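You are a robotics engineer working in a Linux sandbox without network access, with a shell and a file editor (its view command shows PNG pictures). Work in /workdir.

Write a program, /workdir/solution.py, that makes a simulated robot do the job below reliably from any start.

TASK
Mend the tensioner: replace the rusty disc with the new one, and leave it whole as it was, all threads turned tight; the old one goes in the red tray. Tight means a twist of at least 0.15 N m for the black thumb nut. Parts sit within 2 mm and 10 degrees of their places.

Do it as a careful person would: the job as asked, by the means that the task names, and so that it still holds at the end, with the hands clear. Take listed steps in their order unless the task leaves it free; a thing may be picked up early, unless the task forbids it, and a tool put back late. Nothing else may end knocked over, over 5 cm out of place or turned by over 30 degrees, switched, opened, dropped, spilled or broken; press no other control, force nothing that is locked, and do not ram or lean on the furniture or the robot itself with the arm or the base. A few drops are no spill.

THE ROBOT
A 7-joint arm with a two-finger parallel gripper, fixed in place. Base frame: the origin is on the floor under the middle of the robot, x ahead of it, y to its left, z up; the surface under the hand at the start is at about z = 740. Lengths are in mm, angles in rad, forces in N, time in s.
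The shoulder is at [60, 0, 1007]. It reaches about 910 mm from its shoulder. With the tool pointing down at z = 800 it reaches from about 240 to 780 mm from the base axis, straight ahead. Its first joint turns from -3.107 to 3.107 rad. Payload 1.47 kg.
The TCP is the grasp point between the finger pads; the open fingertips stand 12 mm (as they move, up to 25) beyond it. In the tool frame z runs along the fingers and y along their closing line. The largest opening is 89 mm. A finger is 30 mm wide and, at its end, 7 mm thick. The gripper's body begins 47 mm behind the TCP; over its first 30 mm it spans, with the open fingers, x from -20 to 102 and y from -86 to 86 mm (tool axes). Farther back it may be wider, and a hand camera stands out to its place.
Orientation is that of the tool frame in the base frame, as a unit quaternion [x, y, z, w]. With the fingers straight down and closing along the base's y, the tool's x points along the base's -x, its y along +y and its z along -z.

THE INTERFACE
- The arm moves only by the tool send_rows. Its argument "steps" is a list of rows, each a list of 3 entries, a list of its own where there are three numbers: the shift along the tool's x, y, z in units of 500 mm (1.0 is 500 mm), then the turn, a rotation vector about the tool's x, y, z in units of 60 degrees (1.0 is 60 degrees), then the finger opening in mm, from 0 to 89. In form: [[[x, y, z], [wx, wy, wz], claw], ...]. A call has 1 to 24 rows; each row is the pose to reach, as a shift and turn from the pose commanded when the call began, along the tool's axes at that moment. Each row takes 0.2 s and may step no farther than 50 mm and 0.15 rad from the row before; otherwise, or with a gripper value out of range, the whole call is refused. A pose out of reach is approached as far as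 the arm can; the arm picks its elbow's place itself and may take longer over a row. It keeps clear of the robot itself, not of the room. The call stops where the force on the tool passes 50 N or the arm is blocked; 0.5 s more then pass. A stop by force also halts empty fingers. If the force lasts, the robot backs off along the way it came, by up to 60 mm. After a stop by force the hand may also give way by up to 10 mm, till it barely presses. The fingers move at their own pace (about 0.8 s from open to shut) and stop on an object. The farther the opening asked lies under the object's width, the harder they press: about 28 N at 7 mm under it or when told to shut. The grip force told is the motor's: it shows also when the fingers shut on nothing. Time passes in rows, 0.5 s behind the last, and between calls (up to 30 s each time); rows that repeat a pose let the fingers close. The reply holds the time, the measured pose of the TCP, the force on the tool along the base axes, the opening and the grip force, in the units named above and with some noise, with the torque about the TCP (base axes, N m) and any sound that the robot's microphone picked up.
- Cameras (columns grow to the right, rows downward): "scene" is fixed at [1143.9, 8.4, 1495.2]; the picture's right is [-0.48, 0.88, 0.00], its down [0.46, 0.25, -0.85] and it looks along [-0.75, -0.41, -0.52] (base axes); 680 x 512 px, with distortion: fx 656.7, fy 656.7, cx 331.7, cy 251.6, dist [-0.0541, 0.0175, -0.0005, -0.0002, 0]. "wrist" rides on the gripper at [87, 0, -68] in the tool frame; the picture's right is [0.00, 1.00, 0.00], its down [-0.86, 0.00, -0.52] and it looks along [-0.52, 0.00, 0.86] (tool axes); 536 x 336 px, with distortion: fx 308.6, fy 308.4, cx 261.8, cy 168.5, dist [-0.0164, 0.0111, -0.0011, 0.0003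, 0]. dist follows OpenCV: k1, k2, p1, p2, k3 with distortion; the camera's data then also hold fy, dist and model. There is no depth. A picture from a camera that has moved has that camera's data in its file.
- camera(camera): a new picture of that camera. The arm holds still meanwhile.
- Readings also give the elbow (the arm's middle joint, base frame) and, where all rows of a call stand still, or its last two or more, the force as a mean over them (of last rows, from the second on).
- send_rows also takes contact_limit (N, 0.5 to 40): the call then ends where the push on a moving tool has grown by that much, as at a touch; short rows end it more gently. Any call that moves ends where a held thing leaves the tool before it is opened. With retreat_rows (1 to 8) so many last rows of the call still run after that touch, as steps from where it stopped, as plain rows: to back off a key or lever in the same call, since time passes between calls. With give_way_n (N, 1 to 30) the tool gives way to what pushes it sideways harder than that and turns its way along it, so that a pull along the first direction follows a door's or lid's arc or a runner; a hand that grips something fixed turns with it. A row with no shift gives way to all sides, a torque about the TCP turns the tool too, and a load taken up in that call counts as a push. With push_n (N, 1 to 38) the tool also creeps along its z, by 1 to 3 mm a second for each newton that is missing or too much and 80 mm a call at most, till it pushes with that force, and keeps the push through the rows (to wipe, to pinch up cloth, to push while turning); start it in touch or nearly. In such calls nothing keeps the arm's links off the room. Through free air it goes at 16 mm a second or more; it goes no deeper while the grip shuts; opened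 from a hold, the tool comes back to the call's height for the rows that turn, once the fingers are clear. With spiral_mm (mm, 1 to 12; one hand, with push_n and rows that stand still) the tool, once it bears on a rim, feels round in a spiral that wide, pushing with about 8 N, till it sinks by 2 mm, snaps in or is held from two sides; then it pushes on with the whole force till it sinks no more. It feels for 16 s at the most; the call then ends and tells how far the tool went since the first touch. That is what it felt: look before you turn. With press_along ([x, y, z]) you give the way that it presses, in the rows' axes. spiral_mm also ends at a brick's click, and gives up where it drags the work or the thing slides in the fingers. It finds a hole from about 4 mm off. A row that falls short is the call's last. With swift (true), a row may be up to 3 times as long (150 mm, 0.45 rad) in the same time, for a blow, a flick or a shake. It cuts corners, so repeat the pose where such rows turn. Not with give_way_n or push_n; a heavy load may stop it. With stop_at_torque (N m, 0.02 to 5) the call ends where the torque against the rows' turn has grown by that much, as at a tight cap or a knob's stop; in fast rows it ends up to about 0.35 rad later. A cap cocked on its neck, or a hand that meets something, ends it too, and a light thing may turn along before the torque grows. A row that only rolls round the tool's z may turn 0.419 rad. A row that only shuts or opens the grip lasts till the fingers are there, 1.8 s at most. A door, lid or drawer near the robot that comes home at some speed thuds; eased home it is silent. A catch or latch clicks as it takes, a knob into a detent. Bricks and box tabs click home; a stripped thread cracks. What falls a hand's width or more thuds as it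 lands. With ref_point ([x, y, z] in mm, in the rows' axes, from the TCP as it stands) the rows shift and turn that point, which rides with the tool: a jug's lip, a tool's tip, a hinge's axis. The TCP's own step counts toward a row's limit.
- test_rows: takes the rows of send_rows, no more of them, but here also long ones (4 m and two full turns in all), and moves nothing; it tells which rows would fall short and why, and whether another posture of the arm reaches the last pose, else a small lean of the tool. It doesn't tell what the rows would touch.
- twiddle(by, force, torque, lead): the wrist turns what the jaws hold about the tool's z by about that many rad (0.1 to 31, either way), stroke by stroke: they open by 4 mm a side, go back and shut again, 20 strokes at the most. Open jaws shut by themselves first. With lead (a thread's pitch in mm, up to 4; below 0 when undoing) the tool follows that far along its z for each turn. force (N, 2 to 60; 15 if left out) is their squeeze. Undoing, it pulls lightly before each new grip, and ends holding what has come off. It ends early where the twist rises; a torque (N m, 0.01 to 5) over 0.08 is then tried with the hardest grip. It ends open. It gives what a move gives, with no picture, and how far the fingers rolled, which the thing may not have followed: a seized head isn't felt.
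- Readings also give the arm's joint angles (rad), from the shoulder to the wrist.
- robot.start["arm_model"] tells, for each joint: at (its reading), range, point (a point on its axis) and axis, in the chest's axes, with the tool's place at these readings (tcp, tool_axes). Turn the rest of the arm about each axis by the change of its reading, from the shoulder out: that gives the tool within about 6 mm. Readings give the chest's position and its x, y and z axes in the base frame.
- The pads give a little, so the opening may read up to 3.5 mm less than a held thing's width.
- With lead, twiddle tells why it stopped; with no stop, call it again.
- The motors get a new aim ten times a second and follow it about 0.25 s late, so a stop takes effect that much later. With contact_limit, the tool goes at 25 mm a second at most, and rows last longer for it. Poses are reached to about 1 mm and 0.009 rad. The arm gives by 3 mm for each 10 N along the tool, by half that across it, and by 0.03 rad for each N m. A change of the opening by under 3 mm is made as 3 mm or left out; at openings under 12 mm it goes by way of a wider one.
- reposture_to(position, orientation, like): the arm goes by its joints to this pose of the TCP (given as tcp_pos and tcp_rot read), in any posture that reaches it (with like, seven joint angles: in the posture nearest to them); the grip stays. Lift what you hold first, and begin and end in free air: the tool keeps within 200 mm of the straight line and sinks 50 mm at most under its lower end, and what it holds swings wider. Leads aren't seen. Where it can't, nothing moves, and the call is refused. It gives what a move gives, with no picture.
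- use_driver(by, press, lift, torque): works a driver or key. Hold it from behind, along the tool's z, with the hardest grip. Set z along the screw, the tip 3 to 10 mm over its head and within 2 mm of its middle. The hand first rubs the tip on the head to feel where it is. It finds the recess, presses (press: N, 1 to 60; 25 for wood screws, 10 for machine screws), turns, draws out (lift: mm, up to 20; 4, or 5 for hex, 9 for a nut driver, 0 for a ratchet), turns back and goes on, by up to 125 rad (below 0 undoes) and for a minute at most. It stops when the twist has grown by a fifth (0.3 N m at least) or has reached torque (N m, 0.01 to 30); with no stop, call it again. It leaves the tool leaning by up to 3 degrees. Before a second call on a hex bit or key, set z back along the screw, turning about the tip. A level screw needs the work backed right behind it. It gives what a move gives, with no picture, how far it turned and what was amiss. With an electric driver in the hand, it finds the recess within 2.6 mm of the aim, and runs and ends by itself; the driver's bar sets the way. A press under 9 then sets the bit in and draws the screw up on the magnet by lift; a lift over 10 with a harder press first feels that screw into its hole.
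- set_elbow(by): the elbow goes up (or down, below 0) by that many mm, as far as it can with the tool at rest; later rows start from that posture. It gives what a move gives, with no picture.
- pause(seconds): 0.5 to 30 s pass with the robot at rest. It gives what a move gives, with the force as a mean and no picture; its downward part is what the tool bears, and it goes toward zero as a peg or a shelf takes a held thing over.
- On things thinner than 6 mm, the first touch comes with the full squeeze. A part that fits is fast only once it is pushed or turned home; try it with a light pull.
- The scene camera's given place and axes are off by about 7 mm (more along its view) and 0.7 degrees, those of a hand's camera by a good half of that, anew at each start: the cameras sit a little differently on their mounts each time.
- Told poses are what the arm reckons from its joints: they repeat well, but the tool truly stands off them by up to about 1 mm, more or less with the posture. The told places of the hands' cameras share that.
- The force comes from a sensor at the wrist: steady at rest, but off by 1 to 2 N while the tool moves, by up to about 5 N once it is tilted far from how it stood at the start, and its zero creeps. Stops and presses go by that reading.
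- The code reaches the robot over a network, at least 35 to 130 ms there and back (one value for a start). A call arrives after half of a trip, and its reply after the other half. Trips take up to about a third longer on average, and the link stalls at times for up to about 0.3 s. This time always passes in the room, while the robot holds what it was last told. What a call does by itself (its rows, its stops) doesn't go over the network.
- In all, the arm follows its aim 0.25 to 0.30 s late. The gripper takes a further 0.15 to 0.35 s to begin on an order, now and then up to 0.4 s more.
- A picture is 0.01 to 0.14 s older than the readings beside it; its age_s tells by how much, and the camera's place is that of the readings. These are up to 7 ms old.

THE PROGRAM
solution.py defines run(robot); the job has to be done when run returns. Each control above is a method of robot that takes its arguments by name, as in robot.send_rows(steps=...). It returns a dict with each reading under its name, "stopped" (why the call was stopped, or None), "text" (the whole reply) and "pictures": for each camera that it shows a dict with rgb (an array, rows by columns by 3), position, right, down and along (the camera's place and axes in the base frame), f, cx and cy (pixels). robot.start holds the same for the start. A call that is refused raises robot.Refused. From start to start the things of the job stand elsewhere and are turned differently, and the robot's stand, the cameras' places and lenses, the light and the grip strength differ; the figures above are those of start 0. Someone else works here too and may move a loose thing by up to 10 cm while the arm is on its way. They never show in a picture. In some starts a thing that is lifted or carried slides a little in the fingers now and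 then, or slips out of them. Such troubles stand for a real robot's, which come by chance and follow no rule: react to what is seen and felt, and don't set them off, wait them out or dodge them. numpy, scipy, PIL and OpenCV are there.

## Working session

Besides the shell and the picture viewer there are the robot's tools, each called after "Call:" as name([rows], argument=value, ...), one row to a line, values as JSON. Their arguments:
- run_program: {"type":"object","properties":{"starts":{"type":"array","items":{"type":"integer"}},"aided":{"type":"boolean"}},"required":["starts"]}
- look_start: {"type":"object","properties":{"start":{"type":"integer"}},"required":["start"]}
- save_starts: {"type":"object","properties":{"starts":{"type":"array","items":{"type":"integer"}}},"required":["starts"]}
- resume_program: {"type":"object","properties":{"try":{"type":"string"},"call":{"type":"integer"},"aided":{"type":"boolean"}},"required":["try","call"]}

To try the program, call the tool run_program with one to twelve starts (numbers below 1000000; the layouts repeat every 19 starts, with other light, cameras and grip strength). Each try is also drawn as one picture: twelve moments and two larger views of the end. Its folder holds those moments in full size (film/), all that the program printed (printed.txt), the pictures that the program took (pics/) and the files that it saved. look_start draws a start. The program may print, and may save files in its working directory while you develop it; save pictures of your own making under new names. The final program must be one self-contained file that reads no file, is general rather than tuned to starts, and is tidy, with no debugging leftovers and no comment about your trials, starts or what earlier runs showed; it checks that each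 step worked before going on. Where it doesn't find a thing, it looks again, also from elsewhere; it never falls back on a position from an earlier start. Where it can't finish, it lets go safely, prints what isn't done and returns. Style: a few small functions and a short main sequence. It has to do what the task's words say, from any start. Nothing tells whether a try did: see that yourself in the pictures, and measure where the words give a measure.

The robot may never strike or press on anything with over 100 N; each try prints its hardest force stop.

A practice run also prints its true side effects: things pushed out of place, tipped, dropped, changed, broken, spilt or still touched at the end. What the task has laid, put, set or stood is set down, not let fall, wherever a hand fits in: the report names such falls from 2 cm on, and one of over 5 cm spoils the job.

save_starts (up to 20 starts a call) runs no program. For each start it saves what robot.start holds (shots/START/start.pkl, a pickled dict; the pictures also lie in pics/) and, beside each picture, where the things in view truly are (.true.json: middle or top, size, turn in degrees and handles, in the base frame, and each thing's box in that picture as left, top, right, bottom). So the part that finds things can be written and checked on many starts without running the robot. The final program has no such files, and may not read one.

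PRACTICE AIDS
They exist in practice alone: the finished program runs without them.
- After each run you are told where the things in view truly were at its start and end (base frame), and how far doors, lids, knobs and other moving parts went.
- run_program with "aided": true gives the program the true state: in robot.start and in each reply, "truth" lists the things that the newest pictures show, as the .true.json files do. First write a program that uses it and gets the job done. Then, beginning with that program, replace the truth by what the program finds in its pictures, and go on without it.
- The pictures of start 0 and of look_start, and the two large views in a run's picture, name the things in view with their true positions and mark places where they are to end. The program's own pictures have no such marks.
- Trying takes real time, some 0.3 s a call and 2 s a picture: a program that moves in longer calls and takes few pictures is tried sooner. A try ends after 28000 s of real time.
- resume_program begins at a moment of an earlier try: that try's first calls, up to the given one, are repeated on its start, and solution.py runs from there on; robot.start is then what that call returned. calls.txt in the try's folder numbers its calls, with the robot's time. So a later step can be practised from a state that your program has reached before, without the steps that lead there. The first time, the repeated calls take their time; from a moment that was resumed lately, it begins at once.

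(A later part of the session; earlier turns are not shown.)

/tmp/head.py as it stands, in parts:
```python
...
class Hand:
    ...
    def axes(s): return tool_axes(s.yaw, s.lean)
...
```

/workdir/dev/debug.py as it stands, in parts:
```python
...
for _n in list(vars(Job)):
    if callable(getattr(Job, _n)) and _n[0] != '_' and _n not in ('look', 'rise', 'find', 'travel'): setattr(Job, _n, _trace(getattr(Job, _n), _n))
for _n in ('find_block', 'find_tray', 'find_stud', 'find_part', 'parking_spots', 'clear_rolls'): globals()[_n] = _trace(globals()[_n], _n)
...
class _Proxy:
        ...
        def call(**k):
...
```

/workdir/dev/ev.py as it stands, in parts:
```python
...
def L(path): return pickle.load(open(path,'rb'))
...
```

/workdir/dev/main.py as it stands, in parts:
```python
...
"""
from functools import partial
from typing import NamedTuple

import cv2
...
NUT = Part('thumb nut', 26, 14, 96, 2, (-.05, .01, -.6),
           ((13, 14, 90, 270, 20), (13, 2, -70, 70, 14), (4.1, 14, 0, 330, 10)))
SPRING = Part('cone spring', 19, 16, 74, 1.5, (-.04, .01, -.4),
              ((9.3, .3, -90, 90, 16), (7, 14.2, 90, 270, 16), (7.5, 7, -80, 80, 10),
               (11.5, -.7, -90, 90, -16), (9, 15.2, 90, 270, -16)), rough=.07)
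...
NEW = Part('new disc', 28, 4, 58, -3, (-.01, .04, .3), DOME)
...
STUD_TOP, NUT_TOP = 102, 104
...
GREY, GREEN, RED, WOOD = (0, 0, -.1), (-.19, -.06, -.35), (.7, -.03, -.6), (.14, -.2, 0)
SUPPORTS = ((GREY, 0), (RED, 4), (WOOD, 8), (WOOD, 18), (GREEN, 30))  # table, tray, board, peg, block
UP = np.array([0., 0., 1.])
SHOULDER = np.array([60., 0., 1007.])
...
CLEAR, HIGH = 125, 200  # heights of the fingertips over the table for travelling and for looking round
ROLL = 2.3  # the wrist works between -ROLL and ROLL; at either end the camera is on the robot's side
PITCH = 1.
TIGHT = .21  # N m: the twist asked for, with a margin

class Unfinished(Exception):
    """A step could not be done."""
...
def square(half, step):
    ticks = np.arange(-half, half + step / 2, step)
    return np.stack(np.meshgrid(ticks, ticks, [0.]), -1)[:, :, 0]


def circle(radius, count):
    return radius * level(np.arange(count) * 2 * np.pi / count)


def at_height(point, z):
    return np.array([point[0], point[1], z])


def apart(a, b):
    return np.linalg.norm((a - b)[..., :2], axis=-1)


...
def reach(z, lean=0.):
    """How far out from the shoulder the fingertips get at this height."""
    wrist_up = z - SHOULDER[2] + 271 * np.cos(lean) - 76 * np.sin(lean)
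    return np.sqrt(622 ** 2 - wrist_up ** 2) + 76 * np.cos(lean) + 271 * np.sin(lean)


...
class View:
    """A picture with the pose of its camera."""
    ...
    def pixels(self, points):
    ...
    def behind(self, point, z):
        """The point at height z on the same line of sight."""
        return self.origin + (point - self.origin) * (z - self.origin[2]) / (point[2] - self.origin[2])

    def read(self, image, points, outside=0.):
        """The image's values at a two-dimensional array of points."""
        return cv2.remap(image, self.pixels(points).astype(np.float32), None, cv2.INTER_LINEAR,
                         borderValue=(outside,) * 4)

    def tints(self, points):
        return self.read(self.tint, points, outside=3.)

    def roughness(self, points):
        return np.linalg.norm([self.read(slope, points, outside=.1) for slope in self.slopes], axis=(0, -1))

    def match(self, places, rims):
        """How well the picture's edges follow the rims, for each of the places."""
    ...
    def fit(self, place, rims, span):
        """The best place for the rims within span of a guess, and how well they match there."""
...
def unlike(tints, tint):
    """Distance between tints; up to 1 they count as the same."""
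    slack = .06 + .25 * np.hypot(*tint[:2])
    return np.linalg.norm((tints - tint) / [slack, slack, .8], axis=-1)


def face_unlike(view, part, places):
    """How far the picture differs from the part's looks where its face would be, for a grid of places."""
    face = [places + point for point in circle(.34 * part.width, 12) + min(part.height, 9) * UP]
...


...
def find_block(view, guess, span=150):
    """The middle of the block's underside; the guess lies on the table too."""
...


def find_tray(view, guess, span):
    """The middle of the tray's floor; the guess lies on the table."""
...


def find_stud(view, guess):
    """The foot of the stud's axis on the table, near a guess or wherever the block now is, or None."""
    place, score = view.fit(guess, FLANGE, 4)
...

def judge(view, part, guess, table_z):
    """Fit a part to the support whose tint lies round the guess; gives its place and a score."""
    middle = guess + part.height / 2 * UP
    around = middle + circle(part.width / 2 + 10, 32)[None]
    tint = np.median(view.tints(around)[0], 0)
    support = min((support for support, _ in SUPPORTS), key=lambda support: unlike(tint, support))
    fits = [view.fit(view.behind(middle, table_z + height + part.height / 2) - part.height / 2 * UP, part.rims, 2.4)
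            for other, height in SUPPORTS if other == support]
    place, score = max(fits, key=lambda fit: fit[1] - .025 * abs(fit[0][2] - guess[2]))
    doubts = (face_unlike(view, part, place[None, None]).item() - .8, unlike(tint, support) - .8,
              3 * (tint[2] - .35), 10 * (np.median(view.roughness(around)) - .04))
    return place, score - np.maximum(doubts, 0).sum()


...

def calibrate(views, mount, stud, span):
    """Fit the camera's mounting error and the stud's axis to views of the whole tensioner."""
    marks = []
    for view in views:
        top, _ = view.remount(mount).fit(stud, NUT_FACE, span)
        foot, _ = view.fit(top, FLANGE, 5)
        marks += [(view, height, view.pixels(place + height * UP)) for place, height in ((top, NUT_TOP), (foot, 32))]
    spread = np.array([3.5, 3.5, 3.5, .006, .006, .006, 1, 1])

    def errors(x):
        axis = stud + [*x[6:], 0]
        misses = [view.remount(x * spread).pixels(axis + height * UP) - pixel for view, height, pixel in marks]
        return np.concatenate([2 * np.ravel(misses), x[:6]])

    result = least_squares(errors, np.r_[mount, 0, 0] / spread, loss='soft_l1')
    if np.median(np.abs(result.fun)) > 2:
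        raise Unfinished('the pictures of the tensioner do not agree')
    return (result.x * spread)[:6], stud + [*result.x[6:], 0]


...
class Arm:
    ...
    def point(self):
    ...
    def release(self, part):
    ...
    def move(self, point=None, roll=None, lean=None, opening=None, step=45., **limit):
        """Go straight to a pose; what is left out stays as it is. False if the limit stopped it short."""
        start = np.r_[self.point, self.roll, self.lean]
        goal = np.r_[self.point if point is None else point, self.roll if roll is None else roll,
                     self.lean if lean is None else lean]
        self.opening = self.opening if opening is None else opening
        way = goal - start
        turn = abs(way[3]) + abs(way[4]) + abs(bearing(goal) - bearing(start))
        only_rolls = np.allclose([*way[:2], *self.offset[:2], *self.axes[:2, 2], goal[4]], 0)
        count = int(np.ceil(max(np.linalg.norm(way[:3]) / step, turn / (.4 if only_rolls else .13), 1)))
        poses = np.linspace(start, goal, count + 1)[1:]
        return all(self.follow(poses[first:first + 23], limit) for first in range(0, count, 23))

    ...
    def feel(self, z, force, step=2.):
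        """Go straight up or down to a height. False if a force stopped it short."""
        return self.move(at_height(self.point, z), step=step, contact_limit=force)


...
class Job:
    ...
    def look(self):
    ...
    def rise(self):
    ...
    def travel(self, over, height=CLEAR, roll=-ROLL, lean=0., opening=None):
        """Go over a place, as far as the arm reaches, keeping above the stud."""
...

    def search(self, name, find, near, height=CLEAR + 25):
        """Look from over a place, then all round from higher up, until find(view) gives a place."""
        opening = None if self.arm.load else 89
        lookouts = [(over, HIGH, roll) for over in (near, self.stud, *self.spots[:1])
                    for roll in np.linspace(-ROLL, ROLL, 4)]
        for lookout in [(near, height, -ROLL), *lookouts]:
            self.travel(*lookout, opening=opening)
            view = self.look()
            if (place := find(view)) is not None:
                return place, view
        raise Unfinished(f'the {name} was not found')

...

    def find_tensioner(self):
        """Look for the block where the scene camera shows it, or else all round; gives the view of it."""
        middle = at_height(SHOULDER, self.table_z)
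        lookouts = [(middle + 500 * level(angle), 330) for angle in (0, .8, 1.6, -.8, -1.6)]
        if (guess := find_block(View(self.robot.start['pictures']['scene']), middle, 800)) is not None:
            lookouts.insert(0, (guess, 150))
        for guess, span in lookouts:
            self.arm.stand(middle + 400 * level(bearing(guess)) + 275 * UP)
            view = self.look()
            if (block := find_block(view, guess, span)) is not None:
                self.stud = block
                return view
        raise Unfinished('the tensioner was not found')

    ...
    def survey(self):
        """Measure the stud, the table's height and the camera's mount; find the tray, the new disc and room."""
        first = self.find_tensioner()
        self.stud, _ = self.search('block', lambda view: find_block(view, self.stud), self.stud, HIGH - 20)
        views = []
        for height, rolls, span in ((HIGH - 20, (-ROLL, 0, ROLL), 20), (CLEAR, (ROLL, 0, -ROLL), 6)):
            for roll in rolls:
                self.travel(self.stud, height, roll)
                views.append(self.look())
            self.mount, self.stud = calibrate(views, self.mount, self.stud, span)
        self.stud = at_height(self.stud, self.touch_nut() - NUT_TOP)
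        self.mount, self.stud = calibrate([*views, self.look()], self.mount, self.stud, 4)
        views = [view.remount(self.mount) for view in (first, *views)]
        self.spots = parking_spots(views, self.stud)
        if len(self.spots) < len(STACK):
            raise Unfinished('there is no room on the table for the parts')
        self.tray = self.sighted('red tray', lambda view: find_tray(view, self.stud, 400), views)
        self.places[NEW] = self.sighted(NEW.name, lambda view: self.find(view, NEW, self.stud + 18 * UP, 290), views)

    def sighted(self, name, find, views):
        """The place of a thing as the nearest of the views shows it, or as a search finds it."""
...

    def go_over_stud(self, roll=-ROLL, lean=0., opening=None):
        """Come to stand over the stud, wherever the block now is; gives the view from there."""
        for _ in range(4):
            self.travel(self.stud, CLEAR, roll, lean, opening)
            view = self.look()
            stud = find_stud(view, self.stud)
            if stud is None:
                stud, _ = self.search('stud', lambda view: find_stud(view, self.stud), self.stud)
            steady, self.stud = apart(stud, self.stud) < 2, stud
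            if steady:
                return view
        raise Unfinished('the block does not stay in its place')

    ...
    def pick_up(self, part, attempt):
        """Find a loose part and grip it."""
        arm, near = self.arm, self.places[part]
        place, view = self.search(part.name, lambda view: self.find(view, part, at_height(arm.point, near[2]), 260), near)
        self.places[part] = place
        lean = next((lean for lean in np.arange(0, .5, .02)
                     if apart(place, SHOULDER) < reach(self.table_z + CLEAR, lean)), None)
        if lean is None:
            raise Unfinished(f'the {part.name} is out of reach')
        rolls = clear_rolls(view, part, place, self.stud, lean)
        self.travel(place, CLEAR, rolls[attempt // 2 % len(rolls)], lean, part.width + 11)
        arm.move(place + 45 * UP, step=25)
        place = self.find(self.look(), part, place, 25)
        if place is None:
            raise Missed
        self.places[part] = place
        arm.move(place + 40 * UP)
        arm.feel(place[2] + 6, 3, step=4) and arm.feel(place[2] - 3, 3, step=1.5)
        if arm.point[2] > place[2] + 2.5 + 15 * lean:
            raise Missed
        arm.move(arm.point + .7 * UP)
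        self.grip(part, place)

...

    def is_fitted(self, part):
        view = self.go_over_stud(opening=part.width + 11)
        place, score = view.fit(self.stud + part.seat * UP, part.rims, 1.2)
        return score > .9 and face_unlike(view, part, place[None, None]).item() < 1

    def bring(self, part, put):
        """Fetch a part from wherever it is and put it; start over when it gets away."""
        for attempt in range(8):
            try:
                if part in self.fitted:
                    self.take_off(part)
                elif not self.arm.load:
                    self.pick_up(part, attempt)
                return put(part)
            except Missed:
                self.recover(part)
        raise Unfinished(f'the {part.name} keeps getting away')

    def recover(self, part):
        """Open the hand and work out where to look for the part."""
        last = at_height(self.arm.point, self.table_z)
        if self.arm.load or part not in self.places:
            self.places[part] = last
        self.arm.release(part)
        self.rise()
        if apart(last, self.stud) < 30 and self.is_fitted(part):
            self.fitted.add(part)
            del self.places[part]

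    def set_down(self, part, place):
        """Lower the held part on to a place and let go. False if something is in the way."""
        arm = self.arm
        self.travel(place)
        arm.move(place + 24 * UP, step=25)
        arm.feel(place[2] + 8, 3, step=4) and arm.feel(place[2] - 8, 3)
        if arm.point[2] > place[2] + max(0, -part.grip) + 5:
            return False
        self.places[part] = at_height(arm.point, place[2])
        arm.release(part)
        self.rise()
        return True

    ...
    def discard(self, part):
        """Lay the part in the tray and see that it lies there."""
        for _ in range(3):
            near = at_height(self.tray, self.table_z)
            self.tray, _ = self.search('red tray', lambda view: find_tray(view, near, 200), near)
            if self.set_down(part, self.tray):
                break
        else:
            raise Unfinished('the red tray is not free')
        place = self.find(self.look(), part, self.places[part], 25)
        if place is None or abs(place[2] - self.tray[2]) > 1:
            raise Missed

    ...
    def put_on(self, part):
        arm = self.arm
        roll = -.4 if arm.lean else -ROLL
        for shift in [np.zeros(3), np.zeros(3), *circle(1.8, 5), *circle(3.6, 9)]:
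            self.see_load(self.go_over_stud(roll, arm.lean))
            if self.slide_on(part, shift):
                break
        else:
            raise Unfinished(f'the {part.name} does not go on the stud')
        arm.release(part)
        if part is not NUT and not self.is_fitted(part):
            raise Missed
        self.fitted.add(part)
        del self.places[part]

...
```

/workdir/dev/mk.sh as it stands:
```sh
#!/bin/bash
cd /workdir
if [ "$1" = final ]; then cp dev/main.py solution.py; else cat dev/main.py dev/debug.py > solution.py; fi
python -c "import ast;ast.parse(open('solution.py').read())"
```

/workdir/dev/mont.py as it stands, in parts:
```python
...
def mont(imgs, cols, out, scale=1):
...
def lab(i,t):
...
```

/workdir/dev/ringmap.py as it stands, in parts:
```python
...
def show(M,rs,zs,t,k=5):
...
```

```bash
cd /workdir/dev; cat > show.py <<'EOF'
from ev import *
# show.py run:call[:x,y,z] ...
ims=[]
for a in sys.argv[1:]:
    f=a.split(':'); r=L(glob.glob(f'/workdir/runs/{f[0]}*/v{int(f[1]):03d}.pkl')[0] if '_' not in f[0] else f'/workdir/runs/{f[0]}/v{int(f[1]):03d}.pkl')
    v=View(r['pictures']['wrist'],r['mount']); im=r['pictures']['wrist']['rgb'].copy()
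    for p in f[2:]:
        u=v.pixels(np.array(eval(p),float)).astype(int); cv2.circle(im,(int(u[0]),int(u[1])),22,(255,0,255),1)
    ims.append(lab(im,a[:22]))
mont(ims,min(3,len(ims)),'/tmp/m.png')
EOF
grep -h "< find_part" ../runs/012_start{0,6,7}/log.txt | awk '$1>380' | cut -c1-80;  for s in 0 6 7; do grep -B3 -A1 "find_part cone" ../runs/012_start$s/log.txt | grep camera | tail -1 | cut -c1-40; done
```

```text
 407.9        < find_part None cpu 0.7
 410.6        < find_part None cpu 0.4
 414.4        < find_part None cpu 0.7
 418.6        < find_part None cpu 0.5
 422.4        < find_part None cpu 0.5
 428.2        < find_part [ 154.2 -670.1  770.1] cpu 0.5
 433.0      < find_part None cpu 0.0
 437.7        < find_part [  64.3 -814.4  740.1] cpu 0.5
 386.3      < find_part None cpu 0.0
 391.6        < find_part [361.9 117.1 739.8] cpu 0.5
 396.3      < find_part [361.2 118.9 739.8] cpu 0.1
 428.9        < find_part None cpu 0.5
 431.7        < find_part None cpu 0.4
 435.5        < find_part None cpu 0.4
 439.4        < find_part None cpu 0.5
 443.6        < find_part None cpu 0.5
 451.0        < find_part [785.9 296.6 739.8] cpu 0.7
 458.9      < find_part None cpu 0.1
 467.5        < find_part [826.5  97.7 769.8] cpu 0.5
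 473.7      < find_part None cpu 0.1
 481.6        < find_part [1041.9  173.1  739.8] cpu 0.6
 400.3        < find_part None cpu 0.6
 403.1        < find_part None cpu 0.6
 407.1        < find_part None cpu 0.5
 411.0        < find_part None cpu 0.6
 415.1        < find_part None cpu 0.4
 421.1        < find_part [859.9 228.2 739.7] cpu 0.7
 437.7        #301 camera
 481.6        #327 camera
 421.1        #281 camera
```

```bash
cd /workdir/dev; grep -h -B2 "< find_part \[" ../runs/012_start0/log.txt ../runs/012_start6/log.txt | awk '$1>420' | grep camera | cut -c1-30; python show.py "012_start16:260:[364.7,-600.4,748]" "012_start16:264" "012_start0:301:[64.3,-814.4,748]" "012_start7:281:[859.9,228.2,748]" "012_start6:327:[1041.9,173.1,748]" "012_start0:266"
```

```text
 428.2        #292 camera
 437.7        #301 camera
 451.0        #303 camera
 467.5        #315 camera
 481.6        #327 camera
```

View /tmp/m.png

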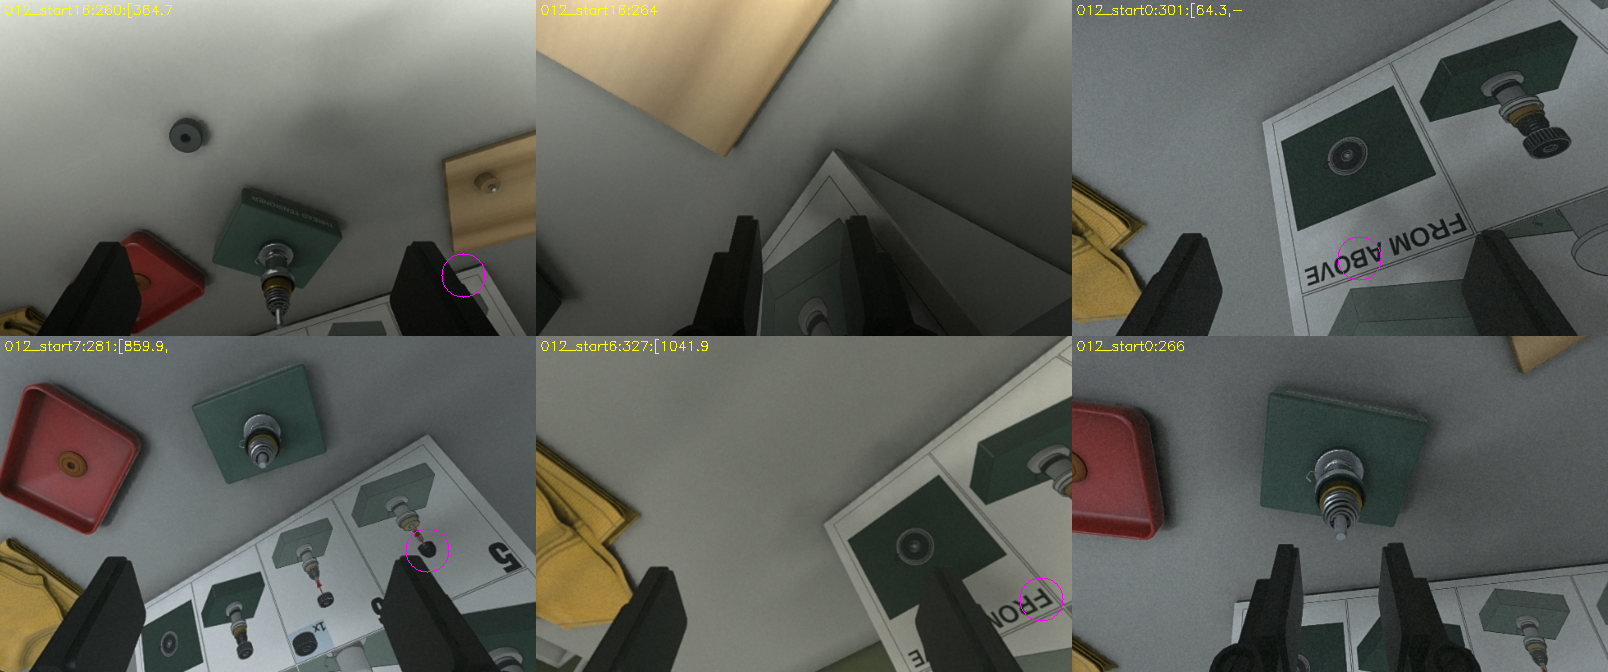

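```bash
cd /workdir/dev; python - <<'EOF'
s=open('main.py').read()
def rep(a,b,n=1):
    global s
    assert s.count(a)==n,(a,s.count(a))
    s=s.replace(a,b)
def cut(a,b,new):
    global s
    i=s.index(a); j=s.index(b,i)
    s=s[:i]+new+s[j:]
rep("from functools import partial\n","from functools import partial\nfrom itertools import chain\n")
cut("def judge(","def calibrate(",'''def judge(view, part, guess, stud):
    """Fit a part to the support whose tint lies round the guess; gives its place and a score."""
    middle = guess + part.height / 2 * UP
    around = middle + circle(part.width / 2 + 10, 32)[None]
    tint = np.median(view.tints(around)[0], 0)
    supports = [support for support, _ in SUPPORTS if support != GREEN or apart(guess, stud) < 90]
    support = min(supports, key=lambda support: unlike(tint, support))
    fits = [view.fit(view.behind(middle, stud[2] + height + part.height / 2) - part.height / 2 * UP, part.rims, 2.4)
            for other, height in SUPPORTS if other == support]
    place, score = max(fits, key=lambda fit: fit[1] - .025 * abs(fit[0][2] - guess[2]))
    doubts = (face_unlike(view, part, place[None, None]).item() - .8, unlike(tint, support) - .8,
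              3 * (tint[2] - .35), 10 * (np.median(view.roughness(around)) - .04))
    return place, score - np.maximum(doubts, 0).sum()


def find_part(view, part, guess, span, stud, others):
    """The place of a loose part within span of a guess and not in line with other things, or None."""
    grid = guess + square(span, np.clip(span / 40, .8, 1.8))
    possible = face_unlike(view, part, grid) < 1.3
    for other in [*others, *(stud + height * UP for height in range(30, STUD_TOP, 12))]:
        possible &= apart(grid, view.behind(other, guess[2] + part.height / 2)) > 20
    places, found = grid[possible], []
    if len(places):
        scores = np.concatenate([view.match(some, part.rims) for some in np.array_split(places, 20) if len(some)])
        while len(found) < 8 and scores.max() > .4:
            best = places[scores.argmax()]
            found.append(judge(view, part, best, stud))
            scores[apart(places, best) < 12] = 0
    place, score = max(found, key=lambda fit: fit[1], default=(None, 0))
    return place if score > (.55 if part is SPRING else 1.) else None


def search(name, find, views):
    """The first place that find gives for one of the views, with that view."""
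    for view in views:
        if (place := find(view)) is not None:
            return place, view
    raise Unfinished(f'the {name} was not found')


''')
rep("only_rolls = np.allclose([*way[:2], *self.offset[:2], *self.axes[:2, 2], goal[4]], 0)",
    "upright = np.allclose([*way[:2], *self.offset[:2], *self.axes[:2, 2], goal[4]], 0)\n        only_rolls = upright and abs(way[2]) < .2 * abs(way[3])")
rep('''        return self.move(at_height(self.point, z), step=step, contact_limit=force)''',
    '''        step = max(step, abs(z - self.point[2]) / 22)
        return self.move(at_height(self.point, z), step=step, contact_limit=force)''')
cut("    def search(self, name","    def find_tensioner",'''    def look_round(self, near, height=CLEAR + 25):
        """Views from over a place, and then from all round higher up."""
        opening = None if self.arm.load else 89
        self.travel(near, height, opening=opening)
        yield self.look()
        for over in (near, self.stud, *self.spots[:2]):
            for roll in (-1.6, 1.6, ROLL, 0, -ROLL):
                self.travel(over, HIGH, roll)
                yield self.look()

    def find(self, view, part, guess, span):
        others = [place + other.height / 2 * UP for other, place in self.places.items() if other is not part]
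        return find_part(view, part, guess, span, self.stud, others)

    def locate(self, part, near, views):
        """Find a loose part. A place counts once it is seen from two sides, which rules out printed pictures."""
        sightings = [near]

        def confirm(view):
            for sighting in sightings:
                place = self.find(view, part, sighting, 4)
                if place is not None and apart(view.behind(place, sighting[2]), sighting) < 5:
                    return place
            place = self.find(view, part, at_height(view.origin, near[2]), 340)
            if place is not None and apart(place, SHOULDER) < reach(self.table_z + CLEAR, MOST_LEAN):
                sightings.append(place)
            return None

        self.places[part], view = search(part.name, confirm, chain(views, self.look_round(near)))
        return view

''')
rep("PITCH = 1.\n","MOST_LEAN = .5\nPITCH = 1.\n")
rep("self.stud, _ = self.search('block', lambda view: find_block(view, self.stud), self.stud, HIGH - 20)",
    "self.stud, _ = search('block', lambda view: find_block(view, self.stud), self.look_round(self.stud, HIGH - 20))")
cut("        self.tray = self.sighted(","    def go_over_stud",'''        self.tray, _ = search('red tray', lambda view: find_tray(view, self.stud, 400),
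                              chain(views, self.look_round(self.stud)))
        self.locate(NEW, self.stud + 18 * UP, views)

''')
rep("stud, _ = self.search('stud', lambda view: find_stud(view, self.stud), self.stud)","stud, _ = search('stud', lambda view: find_stud(view, self.stud), self.look_round(self.stud))")
cut("        arm, near = self.arm, self.places[part]","        rolls = clear_rolls",'''        arm, view = self.arm, self.locate(part, self.places[part], [])
        place = self.places[part]
        lean = next((lean for lean in np.arange(0, MOST_LEAN, .02)
                     if apart(place, SHOULDER) < reach(self.table_z + CLEAR, lean)), MOST_LEAN)
''')
cut("    def is_fitted","    def bring","")
cut("    def recover","    def set_down",'''    def recover(self, part):
        """Open the hand and note where to look for the part; one that slips over the stud may be on it."""
        last = at_height(self.arm.point, self.table_z)
        if self.arm.load or part not in self.places:
            self.places[part] = last
        if self.arm.load and apart(last, self.stud) < 8:
            self.fitted.add(part)
        self.arm.release(part)
        self.rise()

''')
rep('''        if part is not NUT and not self.is_fitted(part):
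            raise Missed
''','')
rep("self.search('red tray', lambda view: find_tray(view, near, 200), near)","search('red tray', lambda view: find_tray(view, near, 200), self.look_round(near))")
open('main.py','w').write(s)
d=open('debug.py').read()
d=d.replace("'look', 'rise', 'find', 'travel'","'look', 'rise', 'find', 'travel', 'look_round'")
open('debug.py','w').write(d)
EOF
./mk.sh; python -m pyflakes main.py 2>/dev/null
```

```text
(no output)
```

Call:
run_program(starts=[20,21,22,23,24,27], aided=true)

```text
start 20: the program ran to its end; ended at 1006 s after 795 calls; force stops 0; side effects: none; picture: runs/013_start20/film.png
truly, at the start (base frame, mm): green service block middle [473.0, 326.0, 791.0], turned -64.0 degrees; disc middle [598.0, 466.0, 760.0], turned 87.0 degrees; disc middle [473.0, 326.0, 804.0], turned -64.0 degrees; brass pressure washer middle [473.0, 326.0, 810.0], turned -64.0 degrees; cone spring middle [473.0, 326.0, 822.0], turned -64.0 degrees; black thumb nut middle [473.0, 326.0, 837.0], turned -64.0 degrees; rusty disc middle [473.0, 326.0, 800.0], turned -64.0 degrees; red tray top [574.0, 166.0, 744.0], turned -115.0 degrees; peg board middle [631.0, 524.0, 752.0], turned -93.0 degrees
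truly, at the end (base frame, mm): green service block middle [474.0, 326.0, 791.0], turned -66.0 degrees; disc middle [474.0, 326.0, 800.0], turned 38.0 degrees; disc middle [473.0, 326.0, 804.0], turned -67.0 degrees; brass pressure washer middle [473.0, 325.0, 810.0], turned -67.0 degrees; cone spring middle [473.0, 325.0, 822.0], turned -51.0 degrees; black thumb nut middle [474.0, 326.0, 837.0], turned 103.0 degrees; rusty disc middle [575.0, 165.0, 746.0], turned -84.0 degrees; red tray top [574.0, 166.0, 744.0], turned -114.0 degrees; red tray middle [574.0, 166.0, 751.0], turned -114.0 degrees; peg board middle [631.0, 524.0, 752.0], turned -93.0 degrees

start 21: the program ran to its end; ended at 889 s after 658 calls; force stops 0; side effects: none; picture: runs/013_start21/film.png
truly, at the start (base frame, mm): green service block middle [476.0, 396.0, 791.0], turned -139.0 degrees; disc middle [551.0, 517.0, 760.0], turned 102.0 degrees; disc middle [476.0, 396.0, 804.0], turned -139.0 degrees; brass pressure washer middle [476.0, 396.0, 810.0], turned -139.0 degrees; cone spring middle [476.0, 396.0, 822.0], turned -139.0 degrees; black thumb nut middle [476.0, 396.0, 837.0], turned -139.0 degrees; rusty disc middle [476.0, 396.0, 800.0], turned -139.0 degrees; red tray top [541.0, 176.0, 744.0], turned -53.0 degrees; red tray middle [541.0, 176.0, 751.0], turned -53.0 degrees
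truly, at the end (base frame, mm): green service block middle [470.0, 386.0, 791.0], turned 163.0 degrees; disc middle [471.0, 386.0, 800.0], turned -5.0 degrees; disc middle [471.0, 387.0, 804.0], turned 162.0 degrees; brass pressure washer middle [471.0, 387.0, 810.0], turned 161.0 degrees; cone spring middle [471.0, 387.0, 822.0], turned 161.0 degrees; black thumb nut middle [470.0, 386.0, 837.0], turned -40.0 degrees; rusty disc middle [542.0, 175.0, 746.0], turned -163.0 degrees; red tray top [541.0, 176.0, 744.0], turned -53.0 degrees; red tray middle [541.0, 176.0, 751.0], turned -53.0 degrees; peg board middle [568.0, 583.0, 752.0], turned -78.0 degrees

start 22: the program ran to its end; ended at 944 s after 752 calls; force stops 0; side effects: none; picture: runs/013_start22/film.png
truly, at the start (base frame, mm): green service block middle [655.0, 317.0, 791.0], turned -103.0 degrees; disc middle [677.0, 439.0, 760.0], turned 94.0 degrees; disc middle [655.0, 317.0, 804.0], turned -103.0 degrees; brass pressure washer middle [655.0, 317.0, 810.0], turned -103.0 degrees; cone spring middle [655.0, 317.0, 822.0], turned -103.0 degrees; black thumb nut middle [655.0, 317.0, 837.0], turned -103.0 degrees; rusty disc middle [655.0, 317.0, 800.0], turned -103.0 degrees; red tray top [648.0, 98.0, 744.0], turned -95.0 degrees; red tray middle [648.0, 98.0, 751.0], turned -95.0 degrees
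truly, at the end (base frame, mm): green service block middle [653.0, 314.0, 791.0], turned -122.0 degrees; disc middle [654.0, 315.0, 800.0], turned 67.0 degrees; disc middle [653.0, 314.0, 804.0], turned -123.0 degrees; brass pressure washer middle [653.0, 315.0, 810.0], turned -123.0 degrees; cone spring middle [653.0, 315.0, 822.0], turned -125.0 degrees; black thumb nut middle [653.0, 314.0, 837.0], turned 47.0 degrees; rusty disc middle [649.0, 97.0, 746.0], turned -121.0 degrees; red tray top [648.0, 98.0, 744.0], turned -95.0 degrees; red tray middle [648.0, 98.0, 751.0], turned -95.0 degrees; peg board middle [702.0, 501.0, 752.0], turned -86.0 degrees; tensioner leaflet middle [910.0, 235.0, 873.0], turned -93.0 degrees
Stopped: the thumb nut does not get tight. Not done: tighten the thumb nut, check the height of the stack.

start 23: the program ran to its end; ended at 760 s after 585 calls; force stops 0; side effects: none; picture: runs/013_start23/film.png
truly, at the start (base frame, mm): green service block middle [221.0, -504.0, 791.0], turned -174.0 degrees; disc middle [388.0, -473.0, 760.0], turned 0.0 degrees; disc middle [221.0, -504.0, 804.0], turned -174.0 degrees; brass pressure washer middle [221.0, -504.0, 810.0], turned -174.0 degrees; cone spring middle [221.0, -504.0, 822.0], turned -174.0 degrees; black thumb nut middle [221.0, -504.0, 837.0], turned -174.0 degrees; rusty disc middle [221.0, -504.0, 800.0], turned -174.0 degrees; red tray top [66.0, -425.0, 744.0], turned 162.0 degrees; yellow t-shirt middle [-244.0, -572.0, 748.0], its own corners (two of the hem, then the upper outer ends) [[-123.0, -638.0, 742.0], [-125.0, -631.0, 756.0], [-225.0, -709.0, 749.0], [-235.0, -718.0, 750.0]], the middle of its top edge [-147.0, -476.0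, 763.0], 32% lying open; red tray middle [66.0, -425.0, 751.0], turned 162.0 degrees
truly, at the end (base frame, mm): green service block middle [201.0, -514.0, 791.0], turned 67.0 degrees; disc middle [201.0, -514.0, 800.0], turned -87.0 degrees; disc middle [201.0, -514.0, 804.0], turned 66.0 degrees; brass pressure washer middle [201.0, -514.0, 810.0], turned 66.0 degrees; cone spring middle [201.0, -514.0, 822.0], turned 116.0 degrees; black thumb nut middle [201.0, -514.0, 837.0], turned -85.0 degrees; rusty disc middle [65.0, -425.0, 746.0], turned 170.0 degrees; red tray top [66.0, -425.0, 744.0], turned 162.0 degrees; red tray middle [66.0, -425.0, 751.0], turned 162.0 degrees; peg board middle [448.0, -503.0, 752.0], turned 180.0 degrees; tensioner leaflet middle [281.0, -739.0, 873.0], turned 170.0 degrees
Stopped: the arm did not get where it was sent. Not done: tighten the thumb nut, check the height of the stack.

start 24: the program ran to its end; ended at 1108 s after 929 calls; force stops 0; side effects: none; picture: runs/013_start24/film.png
truly, at the start (base frame, mm): green service block middle [502.0, 175.0, 791.0], turned -66.0 degrees; disc middle [472.0, 316.0, 760.0], turned 89.0 degrees; disc middle [502.0, 175.0, 804.0], turned -66.0 degrees; brass pressure washer middle [502.0, 175.0, 810.0], turned -66.0 degrees; cone spring middle [502.0, 175.0, 822.0], turned -66.0 degrees; black thumb nut middle [502.0, 175.0, 837.0], turned -66.0 degrees; rusty disc middle [502.0, 175.0, 800.0], turned -66.0 degrees; red tray top [524.0, -9.0, 744.0], turned -98.0 degrees; yellow t-shirt middle [622.0, -294.0, 748.0], its own corners (two of the hem, then the upper outer ends) [[688.0, -173.0, 742.0], [681.0, -174.0, 756.0], [759.0, -274.0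, 749.0], [768.0, -285.0, 750.0]], the middle of its top edge [526.0, -197.0, 763.0], 32% lying open; red tray middle [524.0, -9.0, 751.0], turned -98.0 degrees
truly, at the end (base frame, mm): green service block middle [501.0, 175.0, 791.0], turned -116.0 degrees; disc middle [502.0, 175.0, 800.0], turned 89.0 degrees; disc middle [501.0, 175.0, 804.0], turned -122.0 degrees; brass pressure washer middle [502.0, 175.0, 810.0], turned -119.0 degrees; cone spring middle [501.0, 175.0, 822.0], turned -104.0 degrees; black thumb nut middle [501.0, 175.0, 837.0], turned 117.0 degrees; rusty disc middle [525.0, -11.0, 746.0], turned -91.0 degrees; red tray top [525.0, -9.0, 744.0], turned -98.0 degrees; red tray middle [525.0, -9.0, 751.0], turned -98.0 degrees; peg board middle [503.0, 375.0, 752.0], turned -91.0 degrees; tensioner leaflet middle [775.0, 228.0, 873.0], turned -108.0 degrees
Stopped: the thumb nut does not get tight. Not done: tighten the thumb nut, check the height of the stack.

start 27: the program ran to its end; ended at 1176 s after 924 calls; force stops 0; side effects: none; picture: runs/013_start27/film.png
truly, at the start (base frame, mm): green service block middle [488.0, 252.0, 791.0], turned -121.0 degrees; disc middle [580.0, 421.0, 760.0], turned 99.0 degrees; disc middle [488.0, 252.0, 804.0], turned -121.0 degrees; brass pressure washer middle [488.0, 252.0, 810.0], turned -121.0 degrees; cone spring middle [488.0, 252.0, 822.0], turned -121.0 degrees; black thumb nut middle [488.0, 252.0, 837.0], turned -121.0 degrees; rusty disc middle [488.0, 252.0, 800.0], turned -121.0 degrees; red tray top [616.0, 63.0, 744.0], turned -74.0 degrees; peg board middle [600.0, 485.0, 752.0], turned -81.0 degrees
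truly, at the end (base frame, mm): green service block middle [494.0, 253.0, 791.0], turned 85.0 degrees; disc middle [494.0, 253.0, 800.0], turned -16.0 degrees; disc middle [494.0, 252.0, 804.0], turned 84.0 degrees; brass pressure washer middle [494.0, 252.0, 810.0], turned 116.0 degrees; cone spring middle [494.0, 252.0, 822.0], turned 83.0 degrees; black thumb nut middle [494.0, 253.0, 837.0], turned 159.0 degrees; rusty disc middle [618.0, 63.0, 746.0], turned -143.0 degrees; red tray top [616.0, 63.0, 744.0], turned -74.0 degrees; red tray middle [616.0, 63.0, 751.0], turned -74.0 degrees; peg board middle [600.0, 485.0, 752.0], turned -81.0 degrees
Stopped: the thumb nut does not get tight. Not done: tighten the thumb nut, check the height of the stack.
```

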